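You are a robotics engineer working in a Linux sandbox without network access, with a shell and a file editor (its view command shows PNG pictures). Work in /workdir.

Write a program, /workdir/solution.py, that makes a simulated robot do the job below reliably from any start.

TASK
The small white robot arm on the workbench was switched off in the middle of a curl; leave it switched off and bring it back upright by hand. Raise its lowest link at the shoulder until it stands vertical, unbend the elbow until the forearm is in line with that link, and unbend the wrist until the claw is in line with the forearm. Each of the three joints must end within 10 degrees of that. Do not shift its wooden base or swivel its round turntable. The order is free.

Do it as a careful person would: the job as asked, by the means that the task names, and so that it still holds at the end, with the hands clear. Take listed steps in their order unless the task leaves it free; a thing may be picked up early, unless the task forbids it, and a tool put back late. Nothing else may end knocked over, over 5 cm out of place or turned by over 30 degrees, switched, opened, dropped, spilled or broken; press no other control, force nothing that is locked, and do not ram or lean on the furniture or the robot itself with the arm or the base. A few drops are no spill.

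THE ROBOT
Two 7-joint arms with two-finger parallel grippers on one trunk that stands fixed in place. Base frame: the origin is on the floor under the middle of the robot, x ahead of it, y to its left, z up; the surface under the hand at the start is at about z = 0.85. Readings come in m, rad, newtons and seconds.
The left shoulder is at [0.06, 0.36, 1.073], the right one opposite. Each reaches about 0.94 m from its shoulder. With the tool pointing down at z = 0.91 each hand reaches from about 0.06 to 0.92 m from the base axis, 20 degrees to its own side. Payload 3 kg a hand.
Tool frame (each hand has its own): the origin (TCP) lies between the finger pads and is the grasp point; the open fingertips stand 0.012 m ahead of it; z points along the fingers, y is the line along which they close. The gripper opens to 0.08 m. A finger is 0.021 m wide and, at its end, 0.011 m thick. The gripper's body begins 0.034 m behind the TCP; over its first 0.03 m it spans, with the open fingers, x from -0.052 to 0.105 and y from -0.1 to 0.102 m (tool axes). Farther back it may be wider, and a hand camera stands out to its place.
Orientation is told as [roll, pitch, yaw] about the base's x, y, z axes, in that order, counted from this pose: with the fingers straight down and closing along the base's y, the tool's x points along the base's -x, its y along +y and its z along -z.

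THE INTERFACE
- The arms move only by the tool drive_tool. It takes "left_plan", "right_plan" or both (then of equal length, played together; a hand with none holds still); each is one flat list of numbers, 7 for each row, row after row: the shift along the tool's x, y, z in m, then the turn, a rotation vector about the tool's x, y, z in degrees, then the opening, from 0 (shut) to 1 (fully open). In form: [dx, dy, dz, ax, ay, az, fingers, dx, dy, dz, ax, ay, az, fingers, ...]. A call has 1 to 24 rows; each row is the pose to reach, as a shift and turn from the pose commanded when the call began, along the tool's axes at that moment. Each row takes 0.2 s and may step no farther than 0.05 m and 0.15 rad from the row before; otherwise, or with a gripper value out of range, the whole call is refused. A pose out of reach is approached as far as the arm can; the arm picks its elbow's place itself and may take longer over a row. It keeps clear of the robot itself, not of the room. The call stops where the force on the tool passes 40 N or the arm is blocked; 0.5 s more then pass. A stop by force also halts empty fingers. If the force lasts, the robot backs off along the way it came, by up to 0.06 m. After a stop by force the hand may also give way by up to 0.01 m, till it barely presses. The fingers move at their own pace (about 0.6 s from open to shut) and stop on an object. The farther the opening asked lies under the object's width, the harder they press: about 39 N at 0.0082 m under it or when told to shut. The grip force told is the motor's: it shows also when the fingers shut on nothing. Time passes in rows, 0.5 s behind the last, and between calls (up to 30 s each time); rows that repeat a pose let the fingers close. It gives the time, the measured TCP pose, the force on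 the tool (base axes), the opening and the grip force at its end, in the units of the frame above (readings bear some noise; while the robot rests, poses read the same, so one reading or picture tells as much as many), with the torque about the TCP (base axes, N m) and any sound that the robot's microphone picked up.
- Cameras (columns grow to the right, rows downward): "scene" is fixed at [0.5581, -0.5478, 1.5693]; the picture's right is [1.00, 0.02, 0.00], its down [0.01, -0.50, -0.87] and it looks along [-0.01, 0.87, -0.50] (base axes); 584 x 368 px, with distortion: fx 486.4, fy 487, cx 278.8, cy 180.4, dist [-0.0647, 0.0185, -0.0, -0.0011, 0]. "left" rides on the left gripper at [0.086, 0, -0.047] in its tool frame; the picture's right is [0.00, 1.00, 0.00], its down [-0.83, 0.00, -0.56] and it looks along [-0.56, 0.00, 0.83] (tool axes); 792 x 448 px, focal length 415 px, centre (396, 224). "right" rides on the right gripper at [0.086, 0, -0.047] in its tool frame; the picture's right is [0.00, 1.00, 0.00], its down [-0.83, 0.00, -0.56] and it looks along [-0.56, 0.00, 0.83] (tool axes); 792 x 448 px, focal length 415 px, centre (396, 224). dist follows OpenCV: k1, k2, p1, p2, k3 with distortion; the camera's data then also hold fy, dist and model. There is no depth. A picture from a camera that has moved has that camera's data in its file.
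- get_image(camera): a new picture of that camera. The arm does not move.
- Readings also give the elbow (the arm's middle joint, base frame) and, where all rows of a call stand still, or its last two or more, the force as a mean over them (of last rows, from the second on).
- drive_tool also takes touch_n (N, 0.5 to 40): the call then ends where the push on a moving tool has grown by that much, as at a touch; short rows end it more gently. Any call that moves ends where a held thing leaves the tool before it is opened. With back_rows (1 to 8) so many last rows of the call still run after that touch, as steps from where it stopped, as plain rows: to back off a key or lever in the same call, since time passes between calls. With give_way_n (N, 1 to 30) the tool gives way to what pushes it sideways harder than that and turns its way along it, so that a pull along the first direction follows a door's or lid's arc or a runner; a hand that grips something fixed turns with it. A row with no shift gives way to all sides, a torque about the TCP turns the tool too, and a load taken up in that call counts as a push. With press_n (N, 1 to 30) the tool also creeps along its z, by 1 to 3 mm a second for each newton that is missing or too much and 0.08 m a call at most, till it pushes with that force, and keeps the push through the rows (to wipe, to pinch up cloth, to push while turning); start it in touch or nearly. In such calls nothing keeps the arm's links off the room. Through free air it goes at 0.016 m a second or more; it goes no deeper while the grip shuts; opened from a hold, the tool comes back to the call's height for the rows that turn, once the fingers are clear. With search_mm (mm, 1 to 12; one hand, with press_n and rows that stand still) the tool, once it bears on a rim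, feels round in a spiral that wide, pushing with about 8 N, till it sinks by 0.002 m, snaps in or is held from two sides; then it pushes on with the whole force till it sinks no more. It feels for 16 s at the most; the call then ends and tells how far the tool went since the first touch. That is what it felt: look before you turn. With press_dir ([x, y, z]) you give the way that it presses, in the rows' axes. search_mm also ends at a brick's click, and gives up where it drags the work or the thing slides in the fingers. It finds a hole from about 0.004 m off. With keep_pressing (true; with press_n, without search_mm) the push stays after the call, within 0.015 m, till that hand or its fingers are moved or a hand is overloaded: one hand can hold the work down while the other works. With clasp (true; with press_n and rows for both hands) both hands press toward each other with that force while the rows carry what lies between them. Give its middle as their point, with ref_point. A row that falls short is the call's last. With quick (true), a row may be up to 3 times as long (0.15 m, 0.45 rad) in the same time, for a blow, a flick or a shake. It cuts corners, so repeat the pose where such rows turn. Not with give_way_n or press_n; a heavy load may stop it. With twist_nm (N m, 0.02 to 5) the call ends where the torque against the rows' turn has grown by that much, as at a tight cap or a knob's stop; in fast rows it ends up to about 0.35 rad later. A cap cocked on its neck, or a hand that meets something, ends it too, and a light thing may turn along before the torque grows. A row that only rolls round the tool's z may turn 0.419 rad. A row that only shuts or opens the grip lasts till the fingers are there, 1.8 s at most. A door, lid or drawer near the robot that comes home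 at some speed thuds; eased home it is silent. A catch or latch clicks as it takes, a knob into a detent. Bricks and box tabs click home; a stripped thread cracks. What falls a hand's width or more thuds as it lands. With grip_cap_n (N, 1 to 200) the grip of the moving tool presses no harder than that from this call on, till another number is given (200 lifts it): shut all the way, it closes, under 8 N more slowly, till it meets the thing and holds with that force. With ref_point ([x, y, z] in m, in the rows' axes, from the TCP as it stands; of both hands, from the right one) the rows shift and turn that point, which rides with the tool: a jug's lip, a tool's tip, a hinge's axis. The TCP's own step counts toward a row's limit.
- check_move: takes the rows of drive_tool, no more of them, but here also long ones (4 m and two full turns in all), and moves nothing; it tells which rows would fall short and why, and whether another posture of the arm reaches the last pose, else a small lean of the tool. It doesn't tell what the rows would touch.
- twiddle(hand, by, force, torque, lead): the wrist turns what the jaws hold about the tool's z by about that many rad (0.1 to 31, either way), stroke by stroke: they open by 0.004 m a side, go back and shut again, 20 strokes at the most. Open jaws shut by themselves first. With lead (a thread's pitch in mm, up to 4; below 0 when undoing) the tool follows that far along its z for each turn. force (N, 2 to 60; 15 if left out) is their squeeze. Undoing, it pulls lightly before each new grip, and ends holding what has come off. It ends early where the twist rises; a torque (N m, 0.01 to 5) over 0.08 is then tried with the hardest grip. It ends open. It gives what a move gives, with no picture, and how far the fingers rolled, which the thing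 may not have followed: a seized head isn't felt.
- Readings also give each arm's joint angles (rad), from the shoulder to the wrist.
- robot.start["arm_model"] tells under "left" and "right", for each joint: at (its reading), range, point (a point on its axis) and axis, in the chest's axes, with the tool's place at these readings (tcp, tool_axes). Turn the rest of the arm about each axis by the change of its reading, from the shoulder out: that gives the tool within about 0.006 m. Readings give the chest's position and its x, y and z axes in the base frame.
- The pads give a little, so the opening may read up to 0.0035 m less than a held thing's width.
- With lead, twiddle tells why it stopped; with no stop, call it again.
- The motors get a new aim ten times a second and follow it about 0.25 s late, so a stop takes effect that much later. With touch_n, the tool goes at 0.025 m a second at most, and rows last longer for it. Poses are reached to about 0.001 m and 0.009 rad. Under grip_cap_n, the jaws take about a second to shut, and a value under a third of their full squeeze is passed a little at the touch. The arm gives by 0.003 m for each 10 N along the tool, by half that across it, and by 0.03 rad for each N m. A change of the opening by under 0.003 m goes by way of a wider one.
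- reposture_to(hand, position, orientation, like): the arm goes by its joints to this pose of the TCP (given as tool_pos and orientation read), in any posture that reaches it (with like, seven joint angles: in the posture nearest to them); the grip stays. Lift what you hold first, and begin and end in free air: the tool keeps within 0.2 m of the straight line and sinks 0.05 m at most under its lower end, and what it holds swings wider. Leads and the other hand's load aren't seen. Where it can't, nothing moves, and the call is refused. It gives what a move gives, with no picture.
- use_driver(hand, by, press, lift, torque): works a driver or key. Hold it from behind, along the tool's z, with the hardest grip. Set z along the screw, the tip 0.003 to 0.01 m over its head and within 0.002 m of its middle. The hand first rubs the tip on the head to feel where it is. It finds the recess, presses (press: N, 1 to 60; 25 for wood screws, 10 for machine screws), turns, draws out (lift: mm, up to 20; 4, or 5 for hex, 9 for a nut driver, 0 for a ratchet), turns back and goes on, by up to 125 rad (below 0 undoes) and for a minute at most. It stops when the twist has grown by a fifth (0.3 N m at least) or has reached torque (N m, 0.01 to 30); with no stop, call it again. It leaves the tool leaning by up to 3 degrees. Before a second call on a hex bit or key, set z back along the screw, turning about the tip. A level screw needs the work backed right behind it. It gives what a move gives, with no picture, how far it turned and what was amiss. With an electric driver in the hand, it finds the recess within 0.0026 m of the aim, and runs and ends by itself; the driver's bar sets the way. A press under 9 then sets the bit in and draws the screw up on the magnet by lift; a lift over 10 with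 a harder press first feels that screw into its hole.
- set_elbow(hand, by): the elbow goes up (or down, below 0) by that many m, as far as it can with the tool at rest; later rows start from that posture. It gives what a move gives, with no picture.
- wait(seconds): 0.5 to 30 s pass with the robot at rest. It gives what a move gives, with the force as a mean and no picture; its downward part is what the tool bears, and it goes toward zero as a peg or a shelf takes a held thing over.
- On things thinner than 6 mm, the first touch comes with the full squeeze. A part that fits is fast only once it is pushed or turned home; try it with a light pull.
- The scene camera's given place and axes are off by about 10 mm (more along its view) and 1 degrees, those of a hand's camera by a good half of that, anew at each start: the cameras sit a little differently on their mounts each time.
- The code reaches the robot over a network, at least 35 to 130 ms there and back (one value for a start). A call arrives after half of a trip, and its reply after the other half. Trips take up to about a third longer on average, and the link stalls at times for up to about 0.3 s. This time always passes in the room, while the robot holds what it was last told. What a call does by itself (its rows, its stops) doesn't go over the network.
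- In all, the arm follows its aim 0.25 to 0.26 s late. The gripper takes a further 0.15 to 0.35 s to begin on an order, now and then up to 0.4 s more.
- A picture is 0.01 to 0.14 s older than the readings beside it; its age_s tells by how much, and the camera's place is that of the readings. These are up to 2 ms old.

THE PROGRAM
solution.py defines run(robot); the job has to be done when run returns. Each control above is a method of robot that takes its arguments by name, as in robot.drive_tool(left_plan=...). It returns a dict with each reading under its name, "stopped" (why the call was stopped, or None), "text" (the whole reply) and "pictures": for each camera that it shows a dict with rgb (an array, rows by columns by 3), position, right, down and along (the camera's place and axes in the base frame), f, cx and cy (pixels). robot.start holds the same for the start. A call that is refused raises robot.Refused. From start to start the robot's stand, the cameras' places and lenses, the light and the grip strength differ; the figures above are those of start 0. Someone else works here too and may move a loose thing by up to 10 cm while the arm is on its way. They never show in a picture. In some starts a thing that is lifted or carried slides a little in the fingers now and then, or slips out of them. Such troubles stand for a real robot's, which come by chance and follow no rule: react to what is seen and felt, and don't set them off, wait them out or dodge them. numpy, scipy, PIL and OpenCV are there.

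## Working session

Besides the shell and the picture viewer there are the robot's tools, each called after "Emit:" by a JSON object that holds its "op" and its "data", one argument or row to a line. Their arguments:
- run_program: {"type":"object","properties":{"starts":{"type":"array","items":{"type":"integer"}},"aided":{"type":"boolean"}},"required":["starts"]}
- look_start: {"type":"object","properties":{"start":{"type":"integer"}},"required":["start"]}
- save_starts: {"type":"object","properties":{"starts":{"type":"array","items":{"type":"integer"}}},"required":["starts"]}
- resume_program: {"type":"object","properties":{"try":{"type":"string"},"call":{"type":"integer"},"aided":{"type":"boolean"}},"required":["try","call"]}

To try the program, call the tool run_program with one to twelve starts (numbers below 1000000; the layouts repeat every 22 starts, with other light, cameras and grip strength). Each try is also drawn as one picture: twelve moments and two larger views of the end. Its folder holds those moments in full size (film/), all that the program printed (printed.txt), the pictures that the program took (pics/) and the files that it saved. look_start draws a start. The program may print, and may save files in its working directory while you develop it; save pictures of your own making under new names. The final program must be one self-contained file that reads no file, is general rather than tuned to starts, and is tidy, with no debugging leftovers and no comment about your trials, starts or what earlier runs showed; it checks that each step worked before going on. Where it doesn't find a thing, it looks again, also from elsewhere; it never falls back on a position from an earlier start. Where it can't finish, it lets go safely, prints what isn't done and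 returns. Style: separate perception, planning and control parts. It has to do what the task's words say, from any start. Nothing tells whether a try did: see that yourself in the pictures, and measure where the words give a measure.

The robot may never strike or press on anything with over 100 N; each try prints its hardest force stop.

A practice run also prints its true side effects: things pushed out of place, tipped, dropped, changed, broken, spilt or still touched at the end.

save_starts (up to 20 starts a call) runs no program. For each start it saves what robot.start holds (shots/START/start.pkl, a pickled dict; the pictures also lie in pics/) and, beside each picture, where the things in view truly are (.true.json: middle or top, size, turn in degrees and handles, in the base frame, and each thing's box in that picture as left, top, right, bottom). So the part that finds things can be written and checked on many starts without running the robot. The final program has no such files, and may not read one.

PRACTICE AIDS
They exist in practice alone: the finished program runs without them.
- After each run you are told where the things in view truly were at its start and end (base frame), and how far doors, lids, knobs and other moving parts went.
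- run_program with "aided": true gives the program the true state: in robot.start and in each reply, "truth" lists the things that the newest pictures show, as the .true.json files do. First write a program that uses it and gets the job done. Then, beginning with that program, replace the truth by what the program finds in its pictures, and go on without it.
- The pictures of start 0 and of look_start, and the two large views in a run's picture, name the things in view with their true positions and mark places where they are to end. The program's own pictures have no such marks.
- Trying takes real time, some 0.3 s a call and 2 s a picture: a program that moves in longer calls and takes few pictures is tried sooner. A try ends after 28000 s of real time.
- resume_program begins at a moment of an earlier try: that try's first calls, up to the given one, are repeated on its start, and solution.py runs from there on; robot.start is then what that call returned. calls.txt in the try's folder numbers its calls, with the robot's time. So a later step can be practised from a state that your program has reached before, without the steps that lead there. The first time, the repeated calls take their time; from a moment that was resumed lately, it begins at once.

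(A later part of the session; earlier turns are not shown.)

```bash
cd /workdir; cat > kin.py <<'E'
import numpy as np
from scipy.spatial.transform import Rotation as Rot
from scipy.optimize import least_squares
R0=np.diag([-1.,1,-1])
def rpy2R(o): return Rot.from_euler('xyz',o).as_matrix()@R0
def R2rpy(R):
    import warnings
    with warnings.catch_warnings():
        warnings.simplefilter('ignore')
        return Rot.from_matrix(R@R0).as_euler('xyz')
def fk(m,q,chest=np.array([0,0,1.073])):
    R=np.eye(3);t=np.zeros(3);pts=[]
    for p,a,d in zip(m['point'],m['axis'],np.array(q)-m['at']):
        p=np.array(p);a=np.array(a)/np.linalg.norm(a)
        pts.append(R@p+t+chest)
        Rj=Rot.from_rotvec(a*d).as_matrix()
        t=R@(p-Rj@p)+t;R=R@Rj
    return R@m['tcp']+t+chest,R@np.array(m['tool_axes']).T,np.array(pts)
def ik(m,p,R,q0,w=0.01):
    lo,hi=np.array(m['range']).T
    def f(q):
        a,B,_=fk(m,q)
        return np.r_[(a-p)*10,Rot.from_matrix(B@R.T).as_rotvec()*3,w*(q-q0)]
    r=least_squares(f,np.clip(q0,lo+.02,hi-.02),bounds=(lo+.01,hi-.01))
    return r.x,np.linalg.norm(r.fun[:6])
def side(a,tilt=0):
    a=np.radians(a);t=np.radians(tilt)
    u=np.array([0,np.sin(a),np.cos(a)]);n=np.array([1.,0,0])
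    z=n*np.cos(t)-u*np.sin(t);x=u*np.cos(t)+n*np.sin(t)
    return np.c_[x,np.cross(z,x),z]
E
cat > t1.py <<'E'
from kin import *
import pickle
np.set_printoptions(precision=2,suppress=True,linewidth=160)
d=pickle.load(open('shots/2/start.pkl','rb'))
rng=np.random.default_rng(0)
for h in ['right','left']:
    m=d['arm_model'][h];lo,hi=np.array(m['range']).T
    print(h,fk(m,m['at'])[0],m['at'])
    p=np.array([0.66,-0.03,1.08]);R=side(25)
    S=[]
    for k in range(60):
        q,e=ik(m,p,R,rng.uniform(lo,hi),0.003)
        if e<0.01: S.append(q)
    S.sort(key=lambda q:-np.min(np.minimum(q-lo,hi-q)))
    for q in S[:14]:
        pts=fk(m,q)[2]
        print(q,'margin %.2f'%np.min(np.minimum(q-lo,hi-q)),'elbow',pts[3],'wrist',pts[4])
E
python3 t1.py
```

```text
right [ 0.5  -0.2   1.34] [0.196, -0.20787, 0.12741, 1.6153, 0.02653, 1.73241, 0.32481]
[-1.32 -0.94  1.7   1.98 -2.19  0.33 -0.38] margin 0.67 elbow [ 0.07 -0.09  1.25] wrist [ 0.45 -0.03  1.17]
[ 1.83  0.98 -1.46  1.97 -2.2   0.3  -0.34] margin 0.66 elbow [ 0.07 -0.08  1.24] wrist [ 0.45 -0.02  1.17]
[ 1.7   0.55 -1.19  2.05 -2.21  0.62 -0.68] margin 0.65 elbow [ 0.11 -0.16  1.33] wrist [ 0.45 -0.05  1.17]
[ 1.66  0.5  -1.14  2.06 -2.22  0.66 -0.72] margin 0.64 elbow [ 0.12 -0.17  1.33] wrist [ 0.45 -0.05  1.16]
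[ 1.64  0.48 -1.12  2.06 -2.22  0.67 -0.73] margin 0.64 elbow [ 0.12 -0.18  1.34] wrist [ 0.45 -0.06  1.16]
[ 1.83  1.08 -1.51  1.94 -2.23  0.23 -0.22] margin 0.63 elbow [ 0.07 -0.07  1.22] wrist [ 0.45 -0.01  1.17]
[ 1.6   0.44 -1.06  2.07 -2.23  0.7  -0.76] margin 0.63 elbow [ 0.13 -0.19  1.34] wrist [ 0.45 -0.06  1.16]
[ 1.58  0.43 -1.03  2.07 -2.24  0.72 -0.77] margin 0.62 elbow [ 0.13 -0.19  1.34] wrist [ 0.45 -0.06  1.16]
[-1.69 -0.35  2.25  2.08 -2.26  0.78 -0.83] margin 0.60 elbow [ 0.14 -0.21  1.35] wrist [ 0.45 -0.06  1.16]
[ 1.06  0.25 -0.46  2.1  -2.3   0.88 -0.92] margin 0.56 elbow [ 0.17 -0.25  1.36] wrist [ 0.45 -0.07  1.16]
[ 0.71  0.23 -0.09  2.11 -2.33  0.94 -0.97] margin 0.53 elbow [ 0.18 -0.27  1.36] wrist [ 0.45 -0.07  1.16]
[ 0.25  0.24  0.39  2.12 -2.37  1.   -1.04] margin 0.50 elbow [ 0.2  -0.29  1.36] wrist [ 0.45 -0.08  1.15]
[-0.09  0.3   0.75  2.13 -2.4   1.07 -1.1 ] margin 0.46 elbow [ 0.21 -0.32  1.36] wrist [ 0.45 -0.08  1.15]
[-0.27  0.37  0.96  2.14 -2.44  1.12 -1.15] margin 0.42 elbow [ 0.23 -0.34  1.35] wrist [ 0.45 -0.09  1.15]
left [0.57 0.27 1.29] [0.11013, -0.09547, 0.06842, 1.61286, 0.00646, 1.62403, 0.17837]
[ 1.77  0.86 -1.33  1.89 -1.95  0.4   0.18] margin 0.87 elbow [0.09 0.1  1.26] wrist [ 0.45 -0.01  1.17]
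[-1.46 -0.66  2.    1.92 -2.02  0.57  0.08] margin 0.84 elbow [0.11 0.13 1.3 ] wrist [0.45 0.   1.16]
[ 1.53  0.51 -0.94  1.94 -2.08  0.7  -0.01] margin 0.78 elbow [0.13 0.17 1.33] wrist [0.45 0.01 1.16]
[ 1.49  0.48 -0.88  1.94 -2.09  0.73 -0.02] margin 0.77 elbow [0.14 0.17 1.33] wrist [0.45 0.01 1.16]
[ 1.45  0.46 -0.84  1.95 -2.1   0.75 -0.04] margin 0.76 elbow [0.14 0.18 1.33] wrist [0.45 0.01 1.16]
[ 1.4   0.44 -0.78  1.95 -2.12  0.77 -0.05] margin 0.75 elbow [0.15 0.18 1.33] wrist [0.45 0.01 1.16]
[-1.34 -1.01  1.71  1.87 -1.91  0.28  0.27] margin 0.72 elbow [0.08 0.08 1.23] wrist [ 0.45 -0.02  1.17]
[-1.56 -0.54  2.14  1.93 -2.06  0.67  0.01] margin 0.72 elbow [0.13 0.16 1.32] wrist [0.45 0.01 1.16]
[ 1.81  1.04 -1.45  1.86 -1.9   0.25  0.29] margin 0.68 elbow [0.07 0.07 1.22] wrist [ 0.45 -0.02  1.17]
[ 1.05  0.34 -0.37  1.97 -2.18  0.89 -0.13] margin 0.68 elbow [0.18 0.22 1.34] wrist [0.45 0.02 1.15]
[ 1.    0.34 -0.31  1.97 -2.19  0.91 -0.14] margin 0.67 elbow [0.18 0.22 1.35] wrist [0.45 0.02 1.15]
[ 0.77  0.32 -0.07  1.98 -2.22  0.96 -0.18] margin 0.64 elbow [0.19 0.24 1.35] wrist [0.45 0.02 1.15]
[ 0.62  0.32  0.1   1.99 -2.24  0.99 -0.21] margin 0.62 elbow [0.2  0.25 1.35] wrist [0.45 0.02 1.15]
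[-1.66 -0.48  2.26  1.94 -2.09  0.73 -0.03] margin 0.60 elbow [0.14 0.17 1.33] wrist [0.45 0.01 1.16]
```

```bash
cd /workdir; cat > ctl.py <<'E'
import pickle
class Hand:
    def __init__(s,robot,side):
        s.r=robot;s.side=side;s.last=robot.start;s.sync(robot.start);s.open=1.0;s.n=0
    def sync(s,rep):
        s.last=rep;s.p=np.array(rep[s.side+'_tool_pos']);s.R=rpy2R(rep[s.side+'_orientation'])
    def rows(s,poses,**kw):
        plan=[]
        for p,R,g in poses:
            plan+=[*(s.R.T@(p-s.p)),*np.degrees(Rot.from_matrix(s.R.T@R).as_rotvec()),g]
        rep=s.r.drive_tool(**{s.side+'_plan':[float(v) for v in plan]},**kw)
        s.last=rep;s.open=poses[-1][2]
        if rep['stopped']: print('STOP',rep['stopped']);s.sync(rep)
        else: s.p,s.R=np.array(poses[-1][0]),poses[-1][1]
        return rep
    def move(s,p,R,g=None,step=0.04,turn=0.13,**kw):
        g=s.open if g is None else g
        p=np.array(p,float);rv=Rot.from_matrix(s.R.T@R).as_rotvec()
        n=int(max(1,np.ceil(np.linalg.norm(p-s.p)/step),np.ceil(np.linalg.norm(rv)/turn)))
        L=[(s.p+(p-s.p)*t,s.R@Rot.from_rotvec(rv*t).as_matrix(),g) for t in np.arange(1,n+1)/n]
        for i in range(0,n,24):
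            rep=s.rows(L[i:i+24],**kw)
            if rep['stopped']: break
        return rep
    def info(s,tag=''):
        r=s.last;h=s.side
        e=np.array(r[h+'_tool_pos'])-s.p
        er=np.degrees(Rot.from_matrix(rpy2R(r[h+'_orientation'])@s.R.T).as_rotvec())
        print(tag,'t',r['time'],'p',r[h+'_tool_pos'],'err',np.round(e*1000,1),np.round(er,1),'F',r[h+'_force'],'T',r[h+'_wrist_torque'],'w',r[h+'_gripper_width'],r[h+'_grasp_force'],'q',np.round(r[h+'_joint angles'],2))
SH=[]
def snap(robot,cam,tag=''):
    rep=robot.get_image(camera=cam)
    SH.append(dict(tag=tag,cam=cam,pic=rep['pictures'][cam],rep={k:v for k,v in rep.items() if k!='pictures'}))
    return rep
def dump(): pickle.dump(SH,open('snaps.pkl','wb'))
def lookat(c,t,up=(0,0,1)):
    c=np.array(c,float);a=np.array(t)-c;a/=np.linalg.norm(a)
    r=np.cross(a,up);r/=np.linalg.norm(r);d=np.cross(a,r)
    C=np.array([[0,1,0],[-0.8266,0,-0.5628],[-0.5628,0,0.8266]])
    R=np.c_[r,d,a]@C
    R=Rot.from_matrix(R).as_matrix()
    return c-R@np.array([0.086,0,-0.047]),R
E
cat > e1.py <<'E'
def run(robot):
    H=Hand(robot,'right');L=Hand(robot,'left')
    T={t['name']:t for t in robot.start['truth']} if isinstance(robot.start['truth'],list) else robot.start['truth']
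    print(T.keys())
    S=np.array(T['upper arm link']['pivot']);y=S[1]
    m=robot.start['arm_model']['right']
    L.move([0.42,0.42,1.38],L.R);L.info('L')
    p=np.array([0.45,y+0.05,1.2]);R=side(0)
    q,e=ik(m,p,R,np.array([0.9,0.25,-0.3,2.1,-2.3,0.9,-0.9]));print(q,e)
    rep=robot.reposture_to(hand='right',position=list(p),orientation=list(R2rpy(R)),like=list(q));print(rep['text'],rep.keys())
    H.sync(rep);H.info('rep');snap(robot,'right');snap(robot,'scene')
    views=[([0.42,y+0.08,1.18],[0.67,y+0.08,1.0]),
           ([0.47,y+0.08,1.14],[0.67,y+0.08,1.02]),
           ([0.50,y+0.16,1.12],[0.67,y+0.16,1.02]),
           ([0.50,y+0.02,1.10],[0.67,y+0.02,0.98]),
           ([0.50,y-0.12,1.12],[0.67,y+0.02,0.98]),
           ([0.50,y+0.08,1.2],[0.67,y+0.08,1.02]),
           ([0.60,y+0.10,1.27],[0.67,y+0.10,1.03]),
           ([0.50,y+0.2,1.2],[0.67,y+0.14,1.02]),
           ([0.50,y+0.28,1.10],[0.67,y+0.14,1.0]),
           ]
    for c,t in views:
        p,R=lookat(c,t)
        H.move(p,R);H.info(str(c));rep=snap(robot,'right')
    print(rep['text'])
    H.move([0.45,y+0.05,1.2],side(0));snap(robot,'scene')
    dump()
E
cat kin.py ctl.py e1.py > solution.py
python3 - <<'E'
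exec(open('/workdir/kin.py').read());exec(open('/workdir/ctl.py').read())
np.set_printoptions(precision=2,suppress=True,linewidth=160)
y=-0.01
d=pickle.load(open('/workdir/shots/0/start.pkl','rb'));m=d['arm_model']['right']
q=np.array([0.9,0.25,-0.3,2.1,-2.3,0.9,-0.9])
views=[([0.42,y+0.08,1.18],[0.67,y+0.08,1.0]),
           ([0.47,y+0.08,1.14],[0.67,y+0.08,1.02]),
           ([0.50,y+0.16,1.12],[0.67,y+0.16,1.02]),
           ([0.50,y+0.02,1.10],[0.67,y+0.02,0.98]),
           ([0.50,y-0.12,1.12],[0.67,y+0.02,0.98]),
           ([0.50,y+0.08,1.2],[0.67,y+0.08,1.02]),
           ([0.60,y+0.10,1.27],[0.67,y+0.10,1.03]),
           ([0.50,y+0.2,1.2],[0.67,y+0.14,1.02]),
           ([0.50,y+0.28,1.10],[0.67,y+0.14,1.0]),
           ]
for c,t in views:
    p,R=lookat(c,t);q,e=ik(m,p,R,q);print(p,R[:,2],q,round(e,3),fk(m,q)[2][4])
E
```

```text
[0.46 0.07 1.09] [ 1.    0.   -0.03] [ 1.14  0.05 -0.06  2.33 -1.92  1.22 -0.71] 0.0 [0.26 0.01 1.17]
[0.52 0.07 1.06] [1.   0.   0.06] [ 1.1   0.22 -0.11  2.23 -2.06  1.24 -0.58] 0.0 [0.31 0.02 1.12]
[0.55 0.15 1.04] [1.   0.   0.07] [ 1.09  0.46 -0.09  1.93 -2.02  1.23 -0.64] 0.0 [0.34 0.1  1.09]
[0.55 0.01 1.01] [ 1.    0.   -0.02] [ 1.02  0.21 -0.16  2.33 -2.16  1.16 -0.47] 0.0 [ 0.34 -0.03  1.1 ]
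[ 0.54 -0.1   1.04] [0.77 0.64 0.03] [-0.94 -1.72  1.75  2.66 -2.85  1.16  1.59] 0.148 [ 0.32 -0.16  1.01]
[0.53 0.07 1.11] [ 0.98  0.   -0.21] [-1.1  -1.27  1.53  1.7  -2.85 -0.39  1.01] 0.0 [0.34 0.14 1.2 ]
[0.58 0.09 1.17] [ 0.77  0.   -0.64] [-1.43 -0.76  1.83  1.42 -2.85 -0.57  0.62] 0.615 [0.44 0.09 1.33]
[0.53 0.18 1.11] [ 0.93 -0.33 -0.19] [-1.24 -1.44  1.51  1.4  -2.85 -0.57  1.23] 1.068 [0.33 0.21 1.16]
[0.55 0.23 1.02] [ 0.76 -0.63  0.17] [-1.29 -1.72  1.44  1.36 -2.85 -0.57  1.36] 2.241 [0.35 0.22 1.06]
```

```bash
cd /workdir; cat > e1.py <<'E'
def run(robot):
    H=Hand(robot,'right');L=Hand(robot,'left')
    print(type(robot.start['truth']),robot.start['truth'])
    y=-0.01
    m=robot.start['arm_model']['right']
    H.move([0.42,-0.3,1.35],H.R)
    def down(yaw,pitch=0,roll=0): return rpy2R(np.radians([roll,pitch,yaw]))
    for p,R in [([0.62,y+0.08,1.18],down(0)),([0.62,y+0.16,1.15],down(0)),([0.62,y+0.0,1.15],down(0)),
                ([0.67,y+0.1,1.16],down(0,25)),([0.67,y+0.24,1.14],down(-80)),([0.67,y-0.04,1.16],down(70))]:
        L.move(p,R);L.info(str(p));snap(robot,'left')
    L.move([0.6,y+0.1,1.25],down(0))
    L.move([0.42,0.42,1.38],L.R);L.info('L')
    p=np.array([0.45,y+0.05,1.2]);R=side(0)
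    q,e=ik(m,p,R,np.array([0.9,0.25,-0.3,2.1,-2.3,0.9,-0.9]));print(q,e)
    rep=robot.reposture_to(hand='right',position=list(p),orientation=list(R2rpy(R)),like=list(q));print(rep['text'],rep.keys())
    H.sync(rep);H.info('rep');snap(robot,'right');snap(robot,'scene')
    views=[([0.42,y+0.08,1.18],[0.67,y+0.08,1.0]),
           ([0.47,y+0.08,1.14],[0.67,y+0.08,1.02]),
           ([0.52,y+0.16,1.12],[0.67,y+0.16,1.02]),
           ([0.50,y+0.22,1.10],[0.67,y+0.16,1.02]),
           ([0.50,y+0.02,1.12],[0.67,y+0.02,0.99]),
           ([0.50,y-0.05,1.12],[0.67,y+0.0,0.99]),
           ]
    for c,t in views:
        p,R=lookat(c,t)
        H.move(p,R);H.info(str(c));rep=snap(robot,'right')
    print(rep['text'])
    H.move([0.45,y+0.05,1.1],side(0));snap(robot,'scene')
    dump()
E
cat kin.py ctl.py e1.py > solution.py
```

```text
(no output)
```

Emit:
{"op": "run_program", "data": {
  "starts": [0],
  "aided": true
}}

```text
start 0: the program ran to its end; ended at 37 s after 32 calls; force stops 0; side effects: none; picture: runs/003_start0/film.png
truly, at the start (base frame, m): upper arm link middle [0.67, 0.029, 1.0], turned to 35.0 degrees (shut -90.0, open 90.0); forearm link middle [0.67, 0.111, 1.039], turned to 60.0 degrees (shut -75.0, open 105.0); wrist link middle [0.671, 0.178, 1.013], turned to 50.0 degrees (shut -90.0, open 90.0); long nylon spacer middle [0.864, 0.187, 1.197], turned -90.0 degrees; claw finger middle [0.659, 0.196, 0.987], slid to 0.0 (shut 0.0, open 0.017); hex bolt middle [0.888, 0.175, 1.186], turned 88.0 degrees; large parts bin middle [0.907, 0.175, 1.211], turned -90.0 degrees
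truly, at the end (base frame, m): upper arm link middle [0.67, 0.029, 1.0], turned to 35.0 degrees (shut -90.0, open 90.0); forearm link middle [0.67, 0.111, 1.039], turned to 60.0 degrees (shut -75.0, open 105.0); wrist link middle [0.671, 0.178, 1.013], turned to 50.0 degrees (shut -90.0, open 90.0); arm power switch middle [0.578, 0.063, 0.89], slid to 0.0 (shut 0.0, open 0.014); curl key middle [0.579, 0.017, 0.884], slid to -0.0 (shut 0.0, open 0.002); home key middle [0.579, -0.01, 0.884], slid to -0.0 (shut 0.0, open 0.002); grip key middle [0.579, -0.037, 0.884], slid to -0.0 (shut 0.0, open 0.002); turn dial middle [0.573, -0.075, 0.893], turned to 0.0 degrees (shut -70.0, open 70.0); claw finger middle [0.659, 0.196, 0.987], slid to 0.0 (shut 0.0, open 0.017); arm turntable middle [0.67, -0.01, 0.923], turned to 0.0 degrees (shut -135.0, open 135.0); white robot arm middle [0.643, -0.01, 0.881], turned -90.0 degrees; long nylon spacer middle [0.864, 0.187, 1.197], turned -90.0 degrees
truly, parts that move: upper arm link turns from -90 (shut) to 90 (open) degrees: 35 at the start, 35 to 35 on the way, 35 at the end; forearm link turns from -75 (shut) to 105 (open) degrees: 60 at the start, 60 to 60 on the way, 60 at the end; wrist link turns from -90 (shut) to 90 (open) degrees: 50 at the start, 50 to 50 on the way, 50 at the end; claw finger slides from 0 (shut) to 17 (open) mm: 0 at the start, 0 to 0 on the way, 0 at the end; arm turntable turns from -135 (shut) to 135 (open) degrees: 0 at the start, 0 to 0 on the way, 0 at the end; arm power switch slides from 0 (shut) to 14 (open) mm: 0 at the start, 0 to 0 on the way, 0 at the end; curl key slides from 0 (shut) to 2 (open) mm: -0 at the start, -0 to -0 on the way, -0 at the end; home key slides from 0 (shut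) to 2 (open) mm: -0 at the start, -0 to -0 on the way, -0 at the end
 -0.91816238] 3.464624939266579e-05
time: 26.5
left_tool_pos: [0.4003, 0.4084, 1.3616]
left_orientation: [0.001, -0.059, -0.002]
left_force: [0.2, -0.1, 0.2]
left_wrist_torque: [-0.01, -0.02, -0.01]
left_gripper_width: 0.08
left_grasp_force: 0.1
left_joint angles: [0.087, -0.592, -0.138, 1.887, -0.077, 1.782, -0.049]
left_elbow: [-0.0473, 0.3805, 1.3789]
right_tool_pos: [0.4497, 0.0404, 1.1999]
right_orientation: [0.614, 1.567, -2.527]
right_force: [-0.2, -1.0, 0.0]
right_wrist_torque: [-0.04, 0.04, 0.0]
right_gripper_width: 0.0799
right_grasp_force: 0.1
right_joint angles: [1.028, -0.216, 0.035, 2.377, -1.864, 1.148, -0.918]
right_elbow: [0.0656, -0.3494, 1.4009]
chest position: [-0.0001, 0.0, 1.073]
chest axes: [[1.0, 0.0, 0.0], [0.0, 1.0, 0.0001], [0.0, -0.0001, 1.0]] dict_keys(['stopped', 'text', 'time', 'left_tool_pos', 'left_orientation', 'left_force', 'left_wrist_torque', 'left_gripper_width', 'left_grasp_force', 'left_joint angles', 'left_elbow', 'right_tool_pos', 'right_orientation', 'right_force', 'right_wrist_torque', 'right_gripper_width', 'right_grasp_force', 'right_joint angles', 'right_elbow', 'chest position', 'chest axes', 'truth', 'pictures'])
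rep t 26.5 p [0.4497, 0.0404, 1.1999] err [0. 0. 0.] [0. 0. 0.] F [-0.2, -1.0, 0.0] T [-0.04, 0.04, 0.0] w 0.0799 0.1 q [ 1.03 -0.22  0.04  2.38 -1.86  1.15 -0.92]
[0.42, 0.07, 1.18] t 28.0 p [0.4631, 0.0707, 1.0939] err [-1.6  0.7  1.1] [ 0.3 -0.5 -0.2] F [-0.5, 0.1, 0.8] T [0.01, 0.07, 0.04] w 0.0799 0.0 q [ 1.02  0.05  0.07  2.33 -1.92  1.23 -0.7 ]
[0.47, 0.07, 1.14] t 29.3 p [0.5233, 0.0724, 1.0566] err [ 1.4  2.4 -0.2] [ 0.3 -0.1 -0.1] F [0.2, -0.1, -0.4] T [0.01, -0.04, -0.04] w 0.0799 0.0 q [ 1.03  0.23 -0.04  2.22 -2.07  1.26 -0.58]
[0.52, 0.15, 1.12] t 30.7 p [0.5705, 0.1511, 1.0364] err [2.7 1.1 1.9] [ 0.1 -0.2 -0. ] F [0.0, 0.5, -0.1] T [0.05, 0.03, 0.01] w 0.0799 0.0 q [ 1.    0.48 -0.02  1.88 -2.02  1.18 -0.68]
[0.5, 0.21, 1.1] t 32.2 p [0.5597, 0.1922, 1.0243] err [1.6 2.7 0.5] [ 0.   0.  -0.2] F [-0.8, 0.3, 0.3] T [0.02, -0.02, -0.01] w 0.0799 0.0 q [ 1.12  0.79 -0.    1.5  -1.78  1.6  -0.84]
[0.5, 0.01, 1.12] t 34.0 p [0.5398, 0.0069, 1.0308] err [-2.4 -3.1 -0.7] [ 0.1 -0.2  0.2] F [0.1, 0.0, 0.3] T [0.0, 0.02, -0.01] w 0.0799 0.0 q [ 0.94  0.14 -0.08  2.35 -2.14  1.11 -0.52]
[0.5, -0.060000000000000005, 1.12] t 35.4 p [0.543, -0.0492, 1.0332] err [ 0.8 -1.6  0.8] [ 0.1 -0.1  0. ] F [0.7, -0.2, 0.3] T [0.0, 0.0, -0.01] w 0.0799 0.1 q [ 0.83  0.   -0.17  2.52 -2.67  0.97 -0.26]
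taken
```

```bash
cd /workdir; ls runs/003_start0 runs/003_start0/pics; cut -c1-400 runs/003_start0/printed.txt | head -14; cut -c1-200 runs/003_start0/calls.txt; tail -32 runs/003_start0/printed.txt | head -8 | cut -c1-200
```

```text
runs/003_start0:
calls.txt
film
film.png
pics
printed.txt
snaps.pkl
solution.py

runs/003_start0/pics:
000_left.json
000_left.png
000_right.json
000_right.png
000_scene.json
000_scene.png
003_left.json
003_left.png
006_left.json
006_left.png
008_left.json
008_left.png
010_left.json
010_left.png
013_left.json
013_left.png
016_left.json
016_left.png
021_right.json
021_right.png
022_scene.json
022_scene.png
024_right.json
024_right.png
026_right.json
026_right.png
028_right.json
028_right.png
031_right.json
031_right.png
033_right.json
033_right.png
035_right.json
035_right.png
037_scene.json
037_scene.png
<class 'list'> [{'name': 'upper arm link', 'centre': [0.67, 0.029, 1.0], 'handles': [[0.67, 0.024, 0.994]], 'moves': 'turns', 'axis': [-1.0, 0.0, 0.0], 'pivot': [0.67, -0.01, 0.945], 'now': 35.0, 'shut_open': [-90.0, 90.0]}, {'name': 'forearm link', 'centre': [0.67, 0.111, 1.039], 'handles': [[0.67, 0.104, 1.039]], 'moves': 'turns', 'axis': [-1.0, 0.0, 0.0], 'pivot': [0.67, 0.059, 1.043], 'now': 6
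[0.62, 0.07, 1.18] t 3.9 p [0.6186, 0.0695, 1.1815] err [-1.4 -0.5  1.5] [0.1 0.  0. ] F [0.1, 0.2, 0.7] T [-0.03, -0.03, 0.03] w 0.08 0.0 q [ 0.28  0.23  0.22  1.49 -0.05  1.43  0.51]
[0.62, 0.15, 1.15] t 5.3 p [0.6186, 0.15, 1.1512] err [-1.4  0.   1.2] [-0.1  0.   0. ] F [-0.7, 0.2, 0.1] T [0.03, 0.03, -0.02] w 0.08 0.1 q [ 0.2   0.11  0.17  1.72 -0.02  1.31  0.37]
[0.62, -0.01, 1.15] t 6.8 p [0.6199, -0.0111, 1.1455] err [-0.1 -1.1 -4.5] [0.2 0.  0.1] F [0.0, 0.7, -0.3] T [-0.02, 0.03, 0.02] w 0.08 0.1 q [ 0.38  0.38  0.26  1.37 -0.1   1.4   0.64]
[0.67, 0.09000000000000001, 1.16] t 8.7 p [0.6618, 0.0774, 1.1562] err [ -8.2 -12.6  -3.8] [-0.2 -3.4 -0. ] F [-0.4, -0.1, -0.7] T [0.0, -0.04, 0.0] w 0.08 0.0 q [0.32 0.89 0.22 0.46 0.   2.14 0.49]
[0.67, 0.22999999999999998, 1.14] t 11.9 p [0.6636, 0.2182, 1.1354] err [ -6.4 -11.8  -4.6] [ 0.  -3.5 -0.3] F [-0.9, -0.3, 0.0] T [0.02, 0.0, 0.04] w 0.08 0.1 q [-0.06  0.16  0.31  1.73 -0.07  1.21 -1.13]
[0.67, -0.05, 1.16] t 16.9 p [0.6613, -0.0642, 1.1572] err [ -8.7 -14.2  -2.8] [-0.  -3.3  0.3] F [-0.1, 0.4, 0.9] T [-0.01, -0.02, -0.02] w 0.08 0.0 q [ 0.55  0.64  0.14  0.94 -0.12  1.52  1.88]
L t 23.1 p [0.3997, 0.4089, 1.3613] err [-20.3 -11.1 -18.7] [ 0.1 -3.4 -0.1] F [0.0, 0.0, -0.8] T [0.02, 0.0, 0.01] w 0.08 0.0 q [ 0.09 -0.59 -0.14  1.89 -0.08  1.78 -0.05]
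[ 1.11578686 -0.21646428 -0.04741338  2.37934515 -1.87548449  1.16615029
 -0.91816238] 3.464624939266579e-05
time: 26.5
left_tool_pos: [0.4003, 0.4084, 1.3616]
left_orientation: [0.001, -0.059, -0.002]
left_force: [0.2, -0.1, 0.2]
1 1.7 s drive_tool
2 3.9 s drive_tool
3 4.0 s get_image
4 5.3 s drive_tool
5 5.4 s get_image
6 6.8 s drive_tool
7 7.0 s get_image
8 8.7 s drive_tool
9 8.8 s get_image
10 11.9 s drive_tool
11 12.0 s get_image
12 16.9 s drive_tool
13 17.1 s get_image
14 19.7 s drive_tool
15 23.1 s drive_tool
16 26.5 s reposture_to
17 26.6 s get_image
18 26.8 s get_image
19 28.0 s drive_tool
20 28.1 s get_image
21 29.3 s drive_tool
22 29.4 s get_image
23 30.7 s drive_tool
24 30.8 s get_image
25 32.2 s drive_tool
26 32.3 s get_image
27 34.0 s drive_tool
28 34.1 s get_image
29 35.4 s drive_tool
30 35.5 s get_image
31 37.0 s drive_tool
32 37.1 s get_image
[0.67, 0.22999999999999998, 1.14] t 11.9 p [0.6636, 0.2182, 1.1354] err [ -6.4 -11.8  -4.6] [ 0.  -3.5 -0.3] F [-0.9, -0.3, 0.0] T [0.02, 0.0, 0.04] w 0.08 0.1 q [-0.06  0.16  0.31  1.73 -0.07  1.21 -
[0.67, -0.05, 1.16] t 16.9 p [0.6613, -0.0642, 1.1572] err [ -8.7 -14.2  -2.8] [-0.  -3.3  0.3] F [-0.1, 0.4, 0.9] T [-0.01, -0.02, -0.02] w 0.08 0.0 q [ 0.55  0.64  0.14  0.94 -0.12  1.52  1.88]
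L t 23.1 p [0.3997, 0.4089, 1.3613] err [-20.3 -11.1 -18.7] [ 0.1 -3.4 -0.1] F [0.0, 0.0, -0.8] T [0.02, 0.0, 0.01] w 0.08 0.0 q [ 0.09 -0.59 -0.14  1.89 -0.08  1.78 -0.05]
[ 1.11578686 -0.21646428 -0.04741338  2.37934515 -1.87548449  1.16615029
 -0.91816238] 3.464624939266579e-05
time: 26.5
left_tool_pos: [0.4003, 0.4084, 1.3616]
left_orientation: [0.001, -0.059, -0.002]
```

View /workdir/runs/003_start0/film.png

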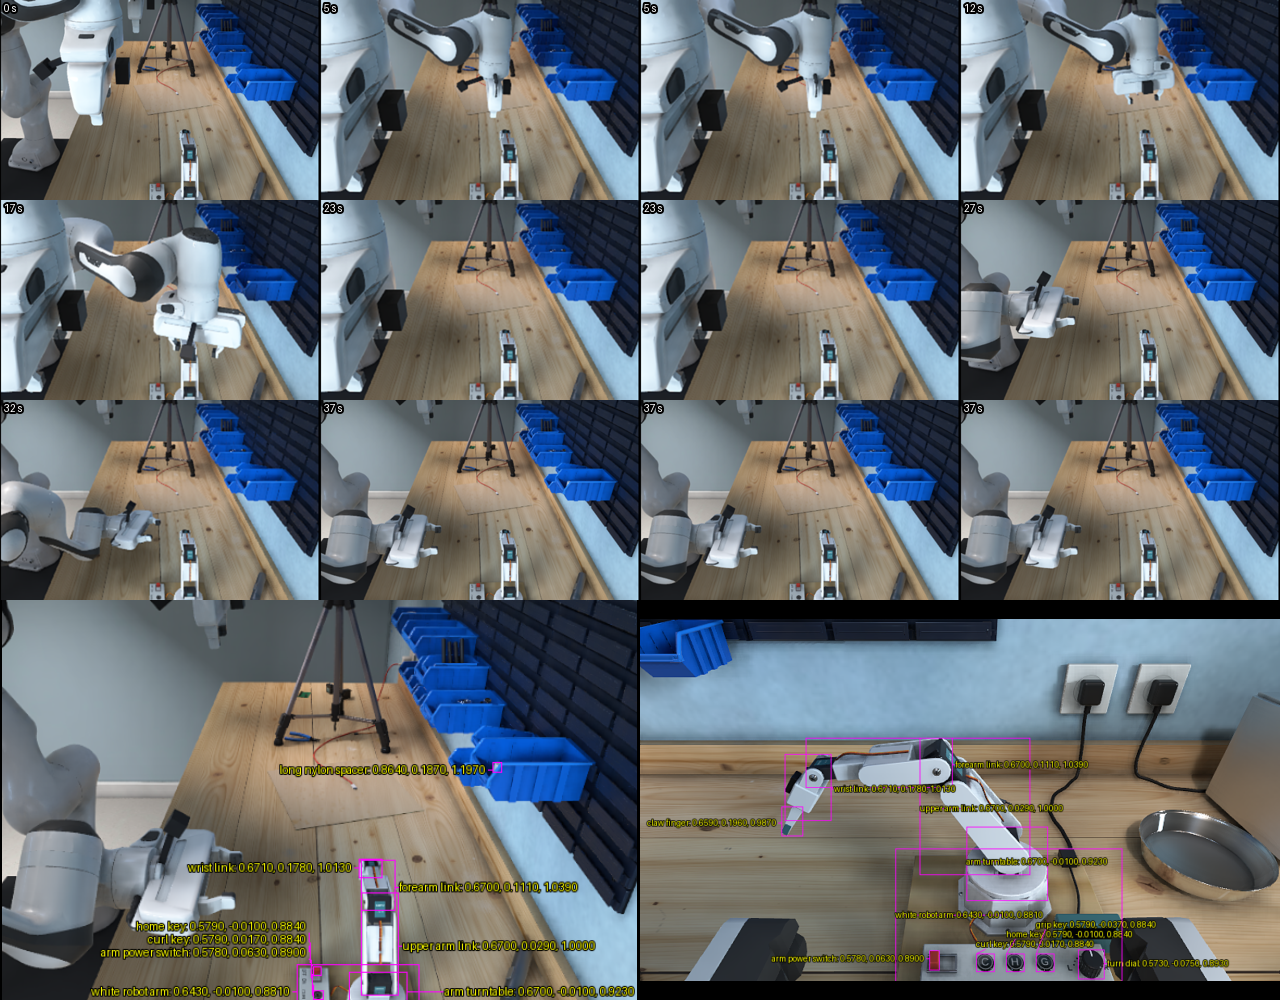

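```bash
cd /workdir; python3 - <<'E'
import cv2,numpy as np
P='runs/003_start0/pics/'
def m(names,out):
    ims=[cv2.imread(P+n+'.png') for n in names]
    cv2.imwrite(out,np.vstack([np.hstack(ims[i:i+2]) for i in range(0,len(ims),2)]))
m(['003_left','006_left','008_left','010_left','013_left','016_left'],'v/a.png')
m(['024_right','026_right','028_right','031_right','033_right','035_right'],'v/b.png')
E
```

```text
(no output)
```

View /workdir/v/a.png

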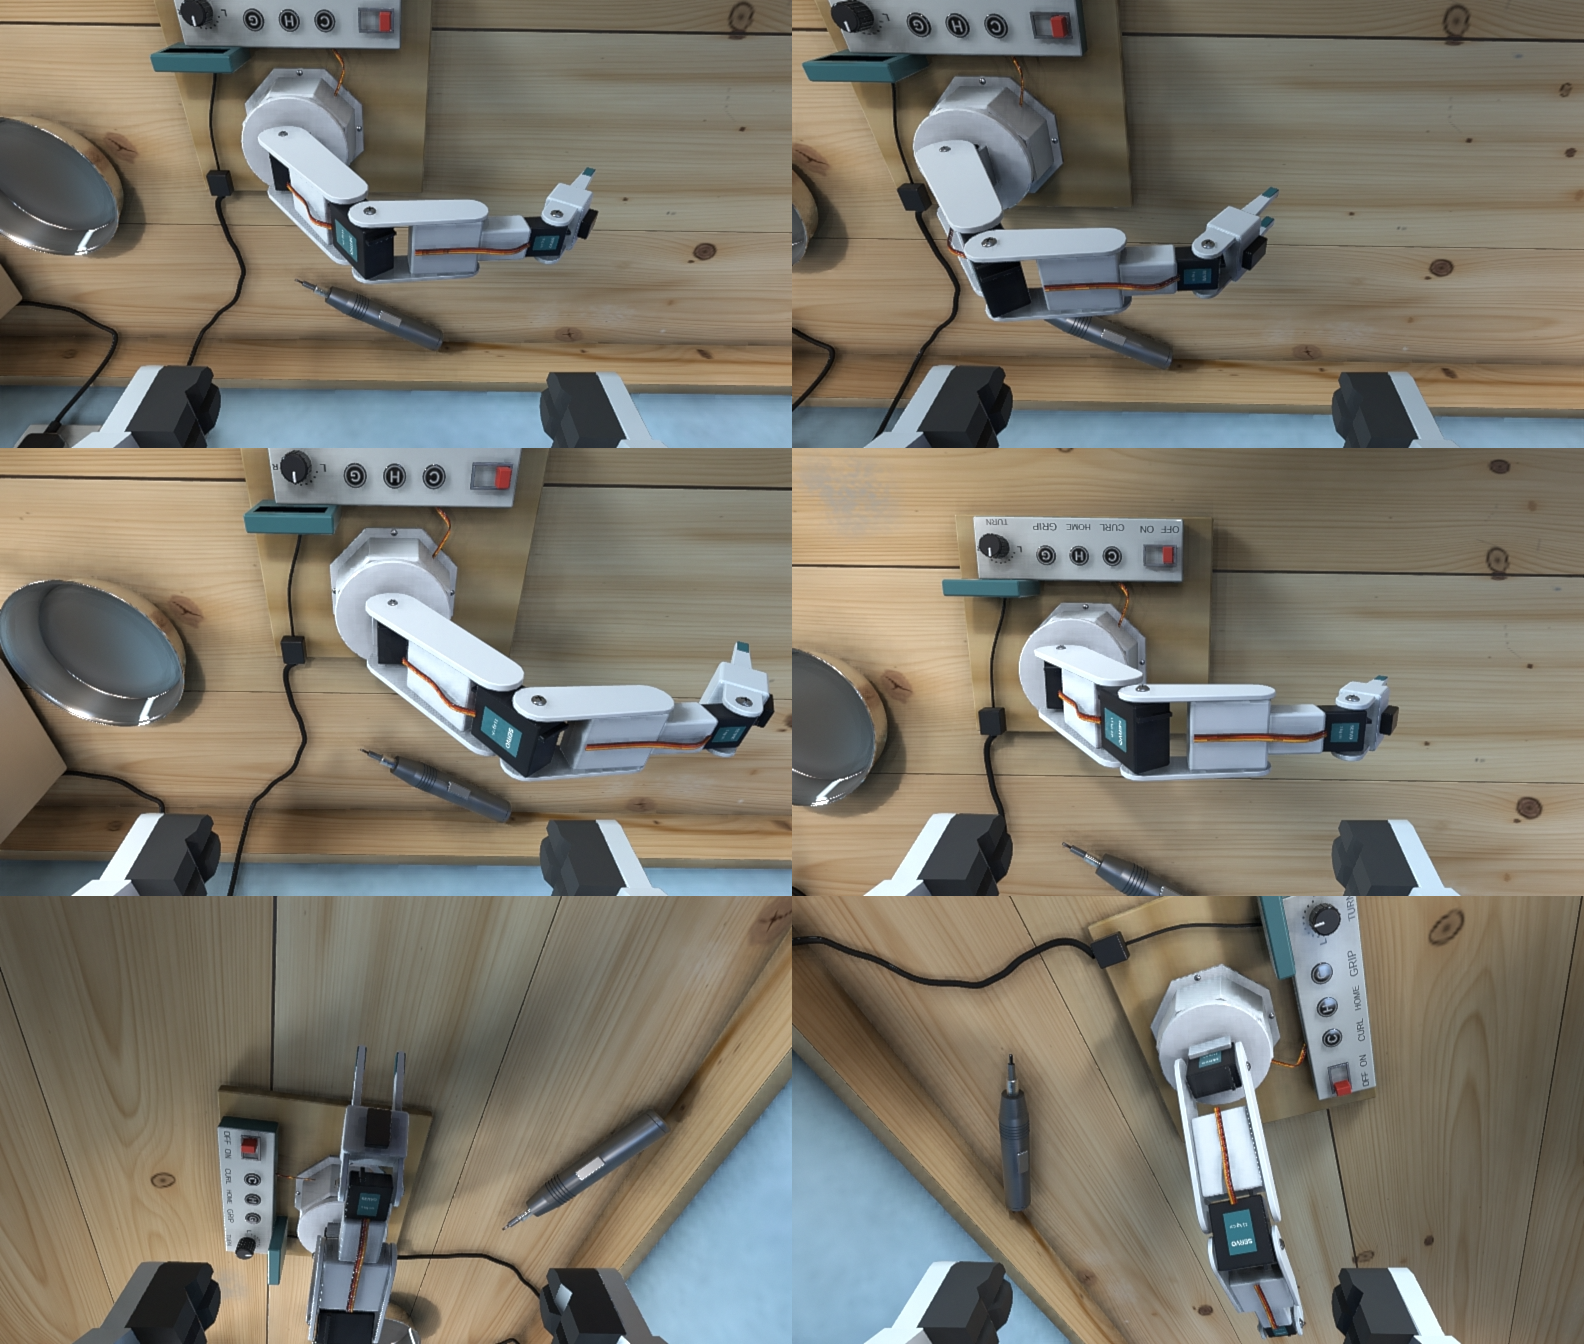

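View /workdir/v/b.png

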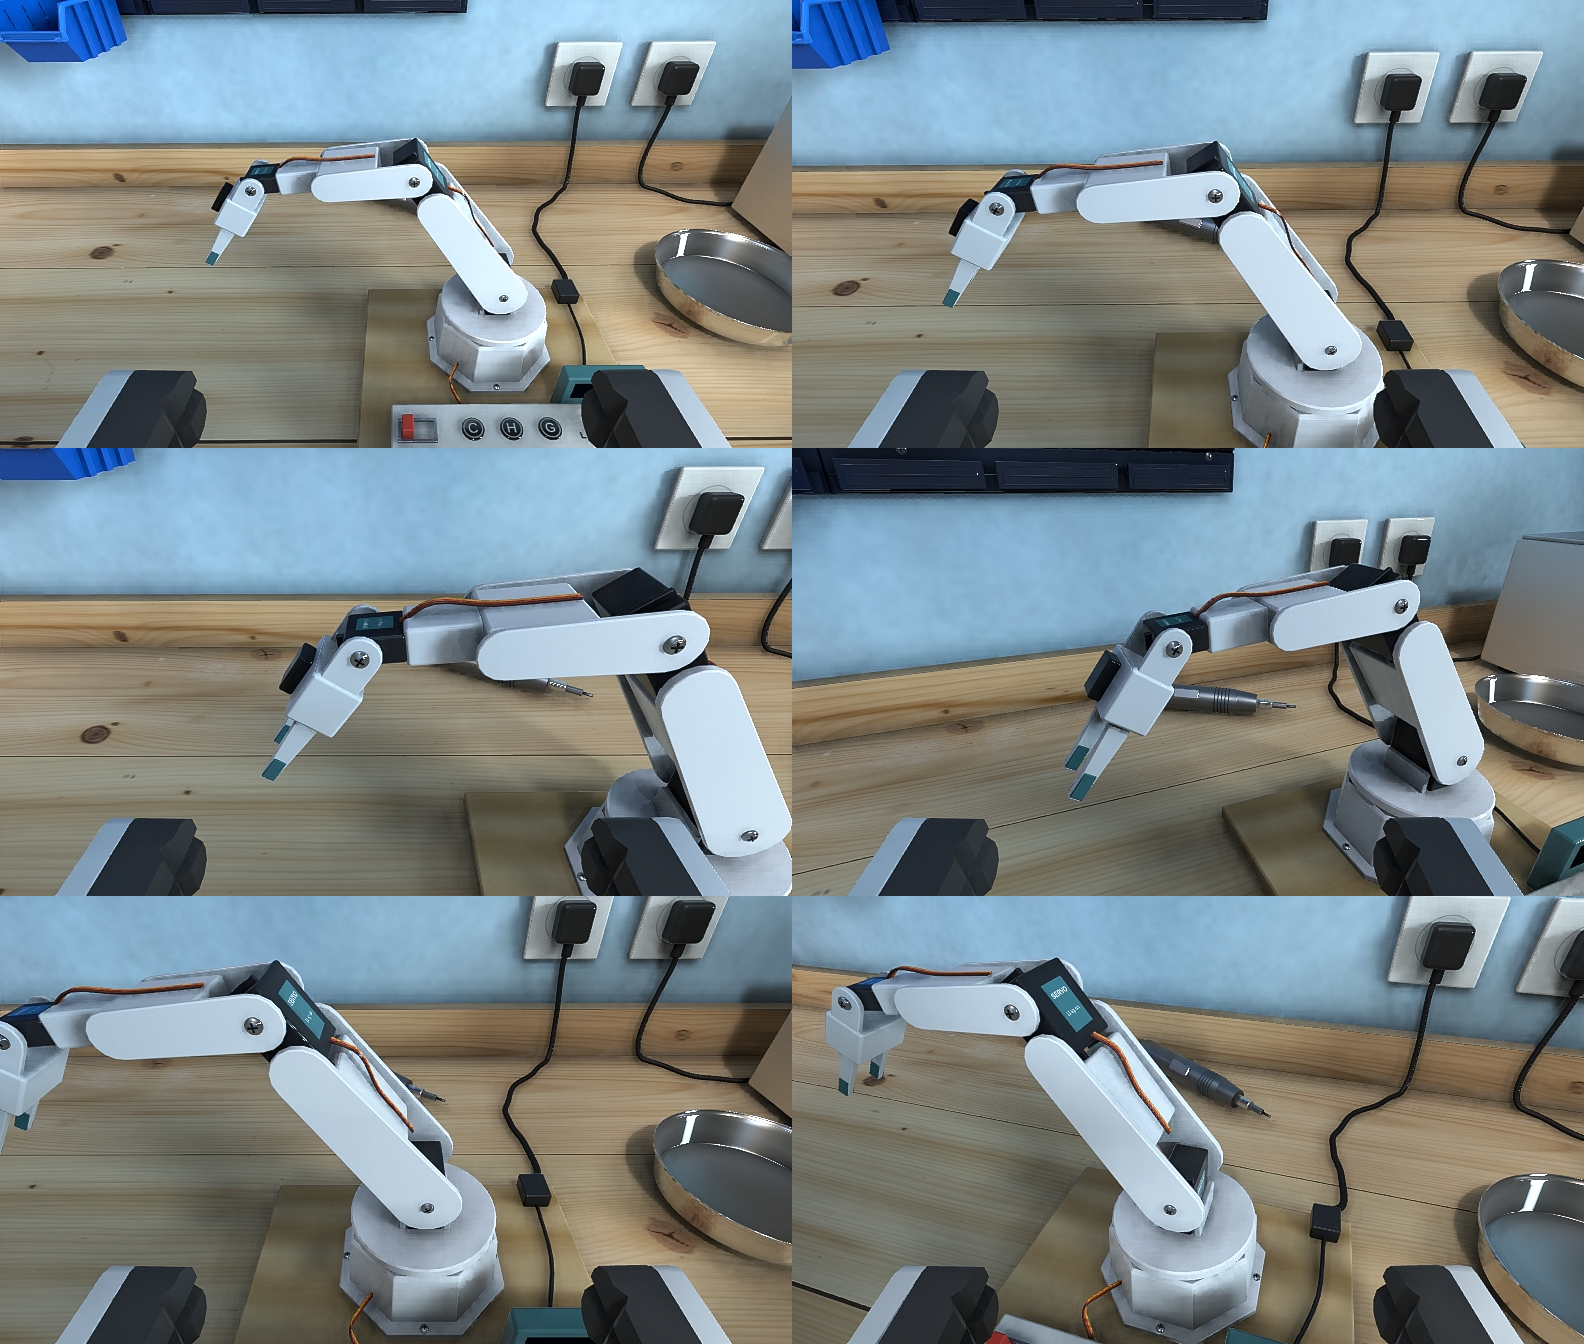

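```bash
cd /workdir; cat > ba.py <<'E'
import pickle,numpy as np,cv2,sys
from kin import *
np.set_printoptions(precision=4,suppress=True,linewidth=160)
def load(run):
    return [s for s in pickle.load(open(f'runs/{run}/snaps.pkl','rb')) if s['cam']!='scene']
def cam(s,h):
    p=s['pic'];C=np.array([p['right'],p['down'],p['along']]).T
    C=Rot.from_matrix(C).as_matrix()
    return p['position']+C@h[:3],C@Rot.from_rotvec(h[3:6]).as_matrix(),p['f']*(1+h[6]),np.array([p['cx'],p['cy']])
def rays(s,h,uv):
    c,C,f,pp=cam(s,h);d=np.c_[(uv-pp)/f,np.ones(len(uv))]@C.T
    return c,d/np.linalg.norm(d,axis=1)[:,None]
def proj(s,h,P):
    c,C,f,pp=cam(s,h);q=(np.atleast_2d(P)-c)@C
    return q[:,:2]/q[:,2:]*f+pp
def calibrate(S):
    sift=cv2.SIFT_create(3000,contrastThreshold=0.01)
    F=[]
    for s in S:
        g=cv2.cvtColor(s['pic']['rgb'],cv2.COLOR_RGB2GRAY);m=np.full_like(g,255);m[350:]=0
        k,d=sift.detectAndCompute(g,m);F.append((np.array([x.pt for x in k])-0.25,d))
    M=[]
    for i in range(len(S)):
        for j in range(i):
            mm=[a for a,b in cv2.BFMatcher().knnMatch(F[i][1],F[j][1],k=2) if a.distance<0.7*b.distance]
            if len(mm)>5: M.append((i,j,F[i][0][[a.queryIdx for a in mm]],F[j][0][[a.trainIdx for a in mm]]))
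    def res(x):
        H={'left':x[:7],'right':x[7:]};out=[]
        for i,j,a,b in M:
            c1,d1=rays(S[i],H[S[i]['cam']],a);c2,d2=rays(S[j],H[S[j]['cam']],b)
            t=c2-c1;n1=np.cross(t,d1);n2=np.cross(t,d2)
            out.append(np.sum(n1*d2,1)/np.sqrt(np.sum(n1**2,1)+np.sum(n2**2,1))*415)
        return np.r_[np.concatenate(out),x/np.tile([.01]*3+[.02]*3+[.02],2)*.3]
    x=np.zeros(14)
    for sc in (4,1.5,.5,.3):
        x=least_squares(res,x,loss='cauchy',f_scale=sc,x_scale=0.01).x
    r=res(x);print(len(r),np.median(abs(r)),np.mean(abs(r)<.5));print(x.reshape(2,7))
    return {'left':x[:7],'right':x[7:]}
if __name__=='__main__':
    S=load('003_start0');H=calibrate(S);pickle.dump(H,open('H003.pkl','wb'))
    for s in S: print(s['cam'],s['pic']['f'],s['pic']['cx'],s['pic']['cy'],s['pic']['age_s'],s['pic'].keys()) if s is S[0] or s is S[-1] else 0
E
python3 ba.py
```

```text
2897 0.8996432211218248 0.38177424922333447
[[ 0.0046 -0.0003 -0.0037  0.0019 -0.0008 -0.0135 -0.0081]
 [-0.001   0.0021  0.0112 -0.0031  0.0052 -0.0005 -0.0054]]
left 414.9 396.0 224.0 0.097 dict_keys(['position', 'right', 'down', 'along', 'f', 'cx', 'cy', 'age_s', 'rgb'])
right 414.9 396.0 224.0 0.089 dict_keys(['position', 'right', 'down', 'along', 'f', 'cx', 'cy', 'age_s', 'rgb'])
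```

```bash
cd /workdir; cat > rect.py <<'E'
from ba import *
S=load('003_start0');H=pickle.load(open('H003.pkl','rb'))
def tri(obs):
    A=np.zeros((3,3));b=np.zeros(3)
    for i,uv in obs:
        c,d=rays(S[i],H[S[i]['cam']],np.array([uv],float));d=d[0];P=np.eye(3)-np.outer(d,d);A+=P;b+=P@c
    X=np.linalg.solve(A,b)
    return X,[np.round(proj(S[i],H[S[i]['cam']],X)[0]-uv,1) for i,uv in obs]
if __name__=='__main__':
    print('shoulder',tri([(7,(504,298)),(8,(1331-792,350)),(9,(750,835-448)),(10,(1462-792,761-448)),(11,(427,1208-896)),(12,(1170-792,1210-896))]))
    print('elbow',tri([(7,(414,182)),(8,(1215-792,196)),(9,(675,645-448)),(10,(1401-792,605-448)),(11,(254,1026-896)),(12,(1012-792,1012-896))]))
    print('wrist',tri([(7,(250,190)),(8,(996-792,209)),(9,(358,659-448)),(10,(1174-792,650-448)),(12,(845-792,1002-896))]))
    print('shoulderL',tri([(0,(283,133)),(1,(945-792,149)),(2,(392,602-448)),(3,(1061-792,647-448))]))
    print('elbowL',tri([(0,(370,211)),(1,(989-792,242)),(2,(538,700-448)),(3,(1142-792,688-448))]))
    print('wristL',tri([(0,(556,214)),(1,(1208-792,244)),(2,(746,700-448)),(3,(1352-792,698-448))]))
    print('home',tri([(0,(289,19)),(1,(957-792,25)),(2,(395,475-448)),(3,(1079-792,554-448)),(5,(1327-792,1006-896))]))
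E
python3 rect.py
```

```text
shoulder (array([ 0.645 , -0.0098,  0.9473]), [array([ 0. , -0.1]), array([-0.6,  0.5]), array([ 0.5, -0.1]), array([-0.6, -0.9]), array([0.6, 0.8]), array([-0.2,  0.1])])
elbow (array([0.6484, 0.0594, 1.0454]), [array([ 0.7, -0.7]), array([-0. ,  0.4]), array([ 0.7, -1.2]), array([-0.6,  1.3]), array([-0.8,  0. ]), array([-0.4,  0.3])])
wrist (array([0.6552, 0.1647, 1.0358]), [array([ 0.2, -0.1]), array([0. , 0.2]), array([ 1.6, -0.9]), array([-1.5, -0.7]), array([-0.8,  1.3])])
shoulderL (array([ 0.6458, -0.0098,  0.9456]), [array([0.3, 0.3]), array([-0.2, -0.4]), array([ 0.1, -0.1]), array([-0.2,  0.2])])
elbowL (array([0.6493, 0.0596, 1.0447]), [array([ 0.2, -0.4]), array([-0.2, -0.1]), array([0.3, 0. ]), array([-0.3,  0.6])])
wristL (array([0.6553, 0.1647, 1.0358]), [array([ 1.8, -0.7]), array([-0.9, -0.4]), array([-1.3,  1.1]), array([-0.1,  0.1])])
home (array([ 0.5783, -0.0093,  0.8861]), [array([0.4, 0.2]), array([-0.4, -0.8]), array([-0.5, -0.2]), array([0. , 0.4]), array([-0.1,  0.4])])
```

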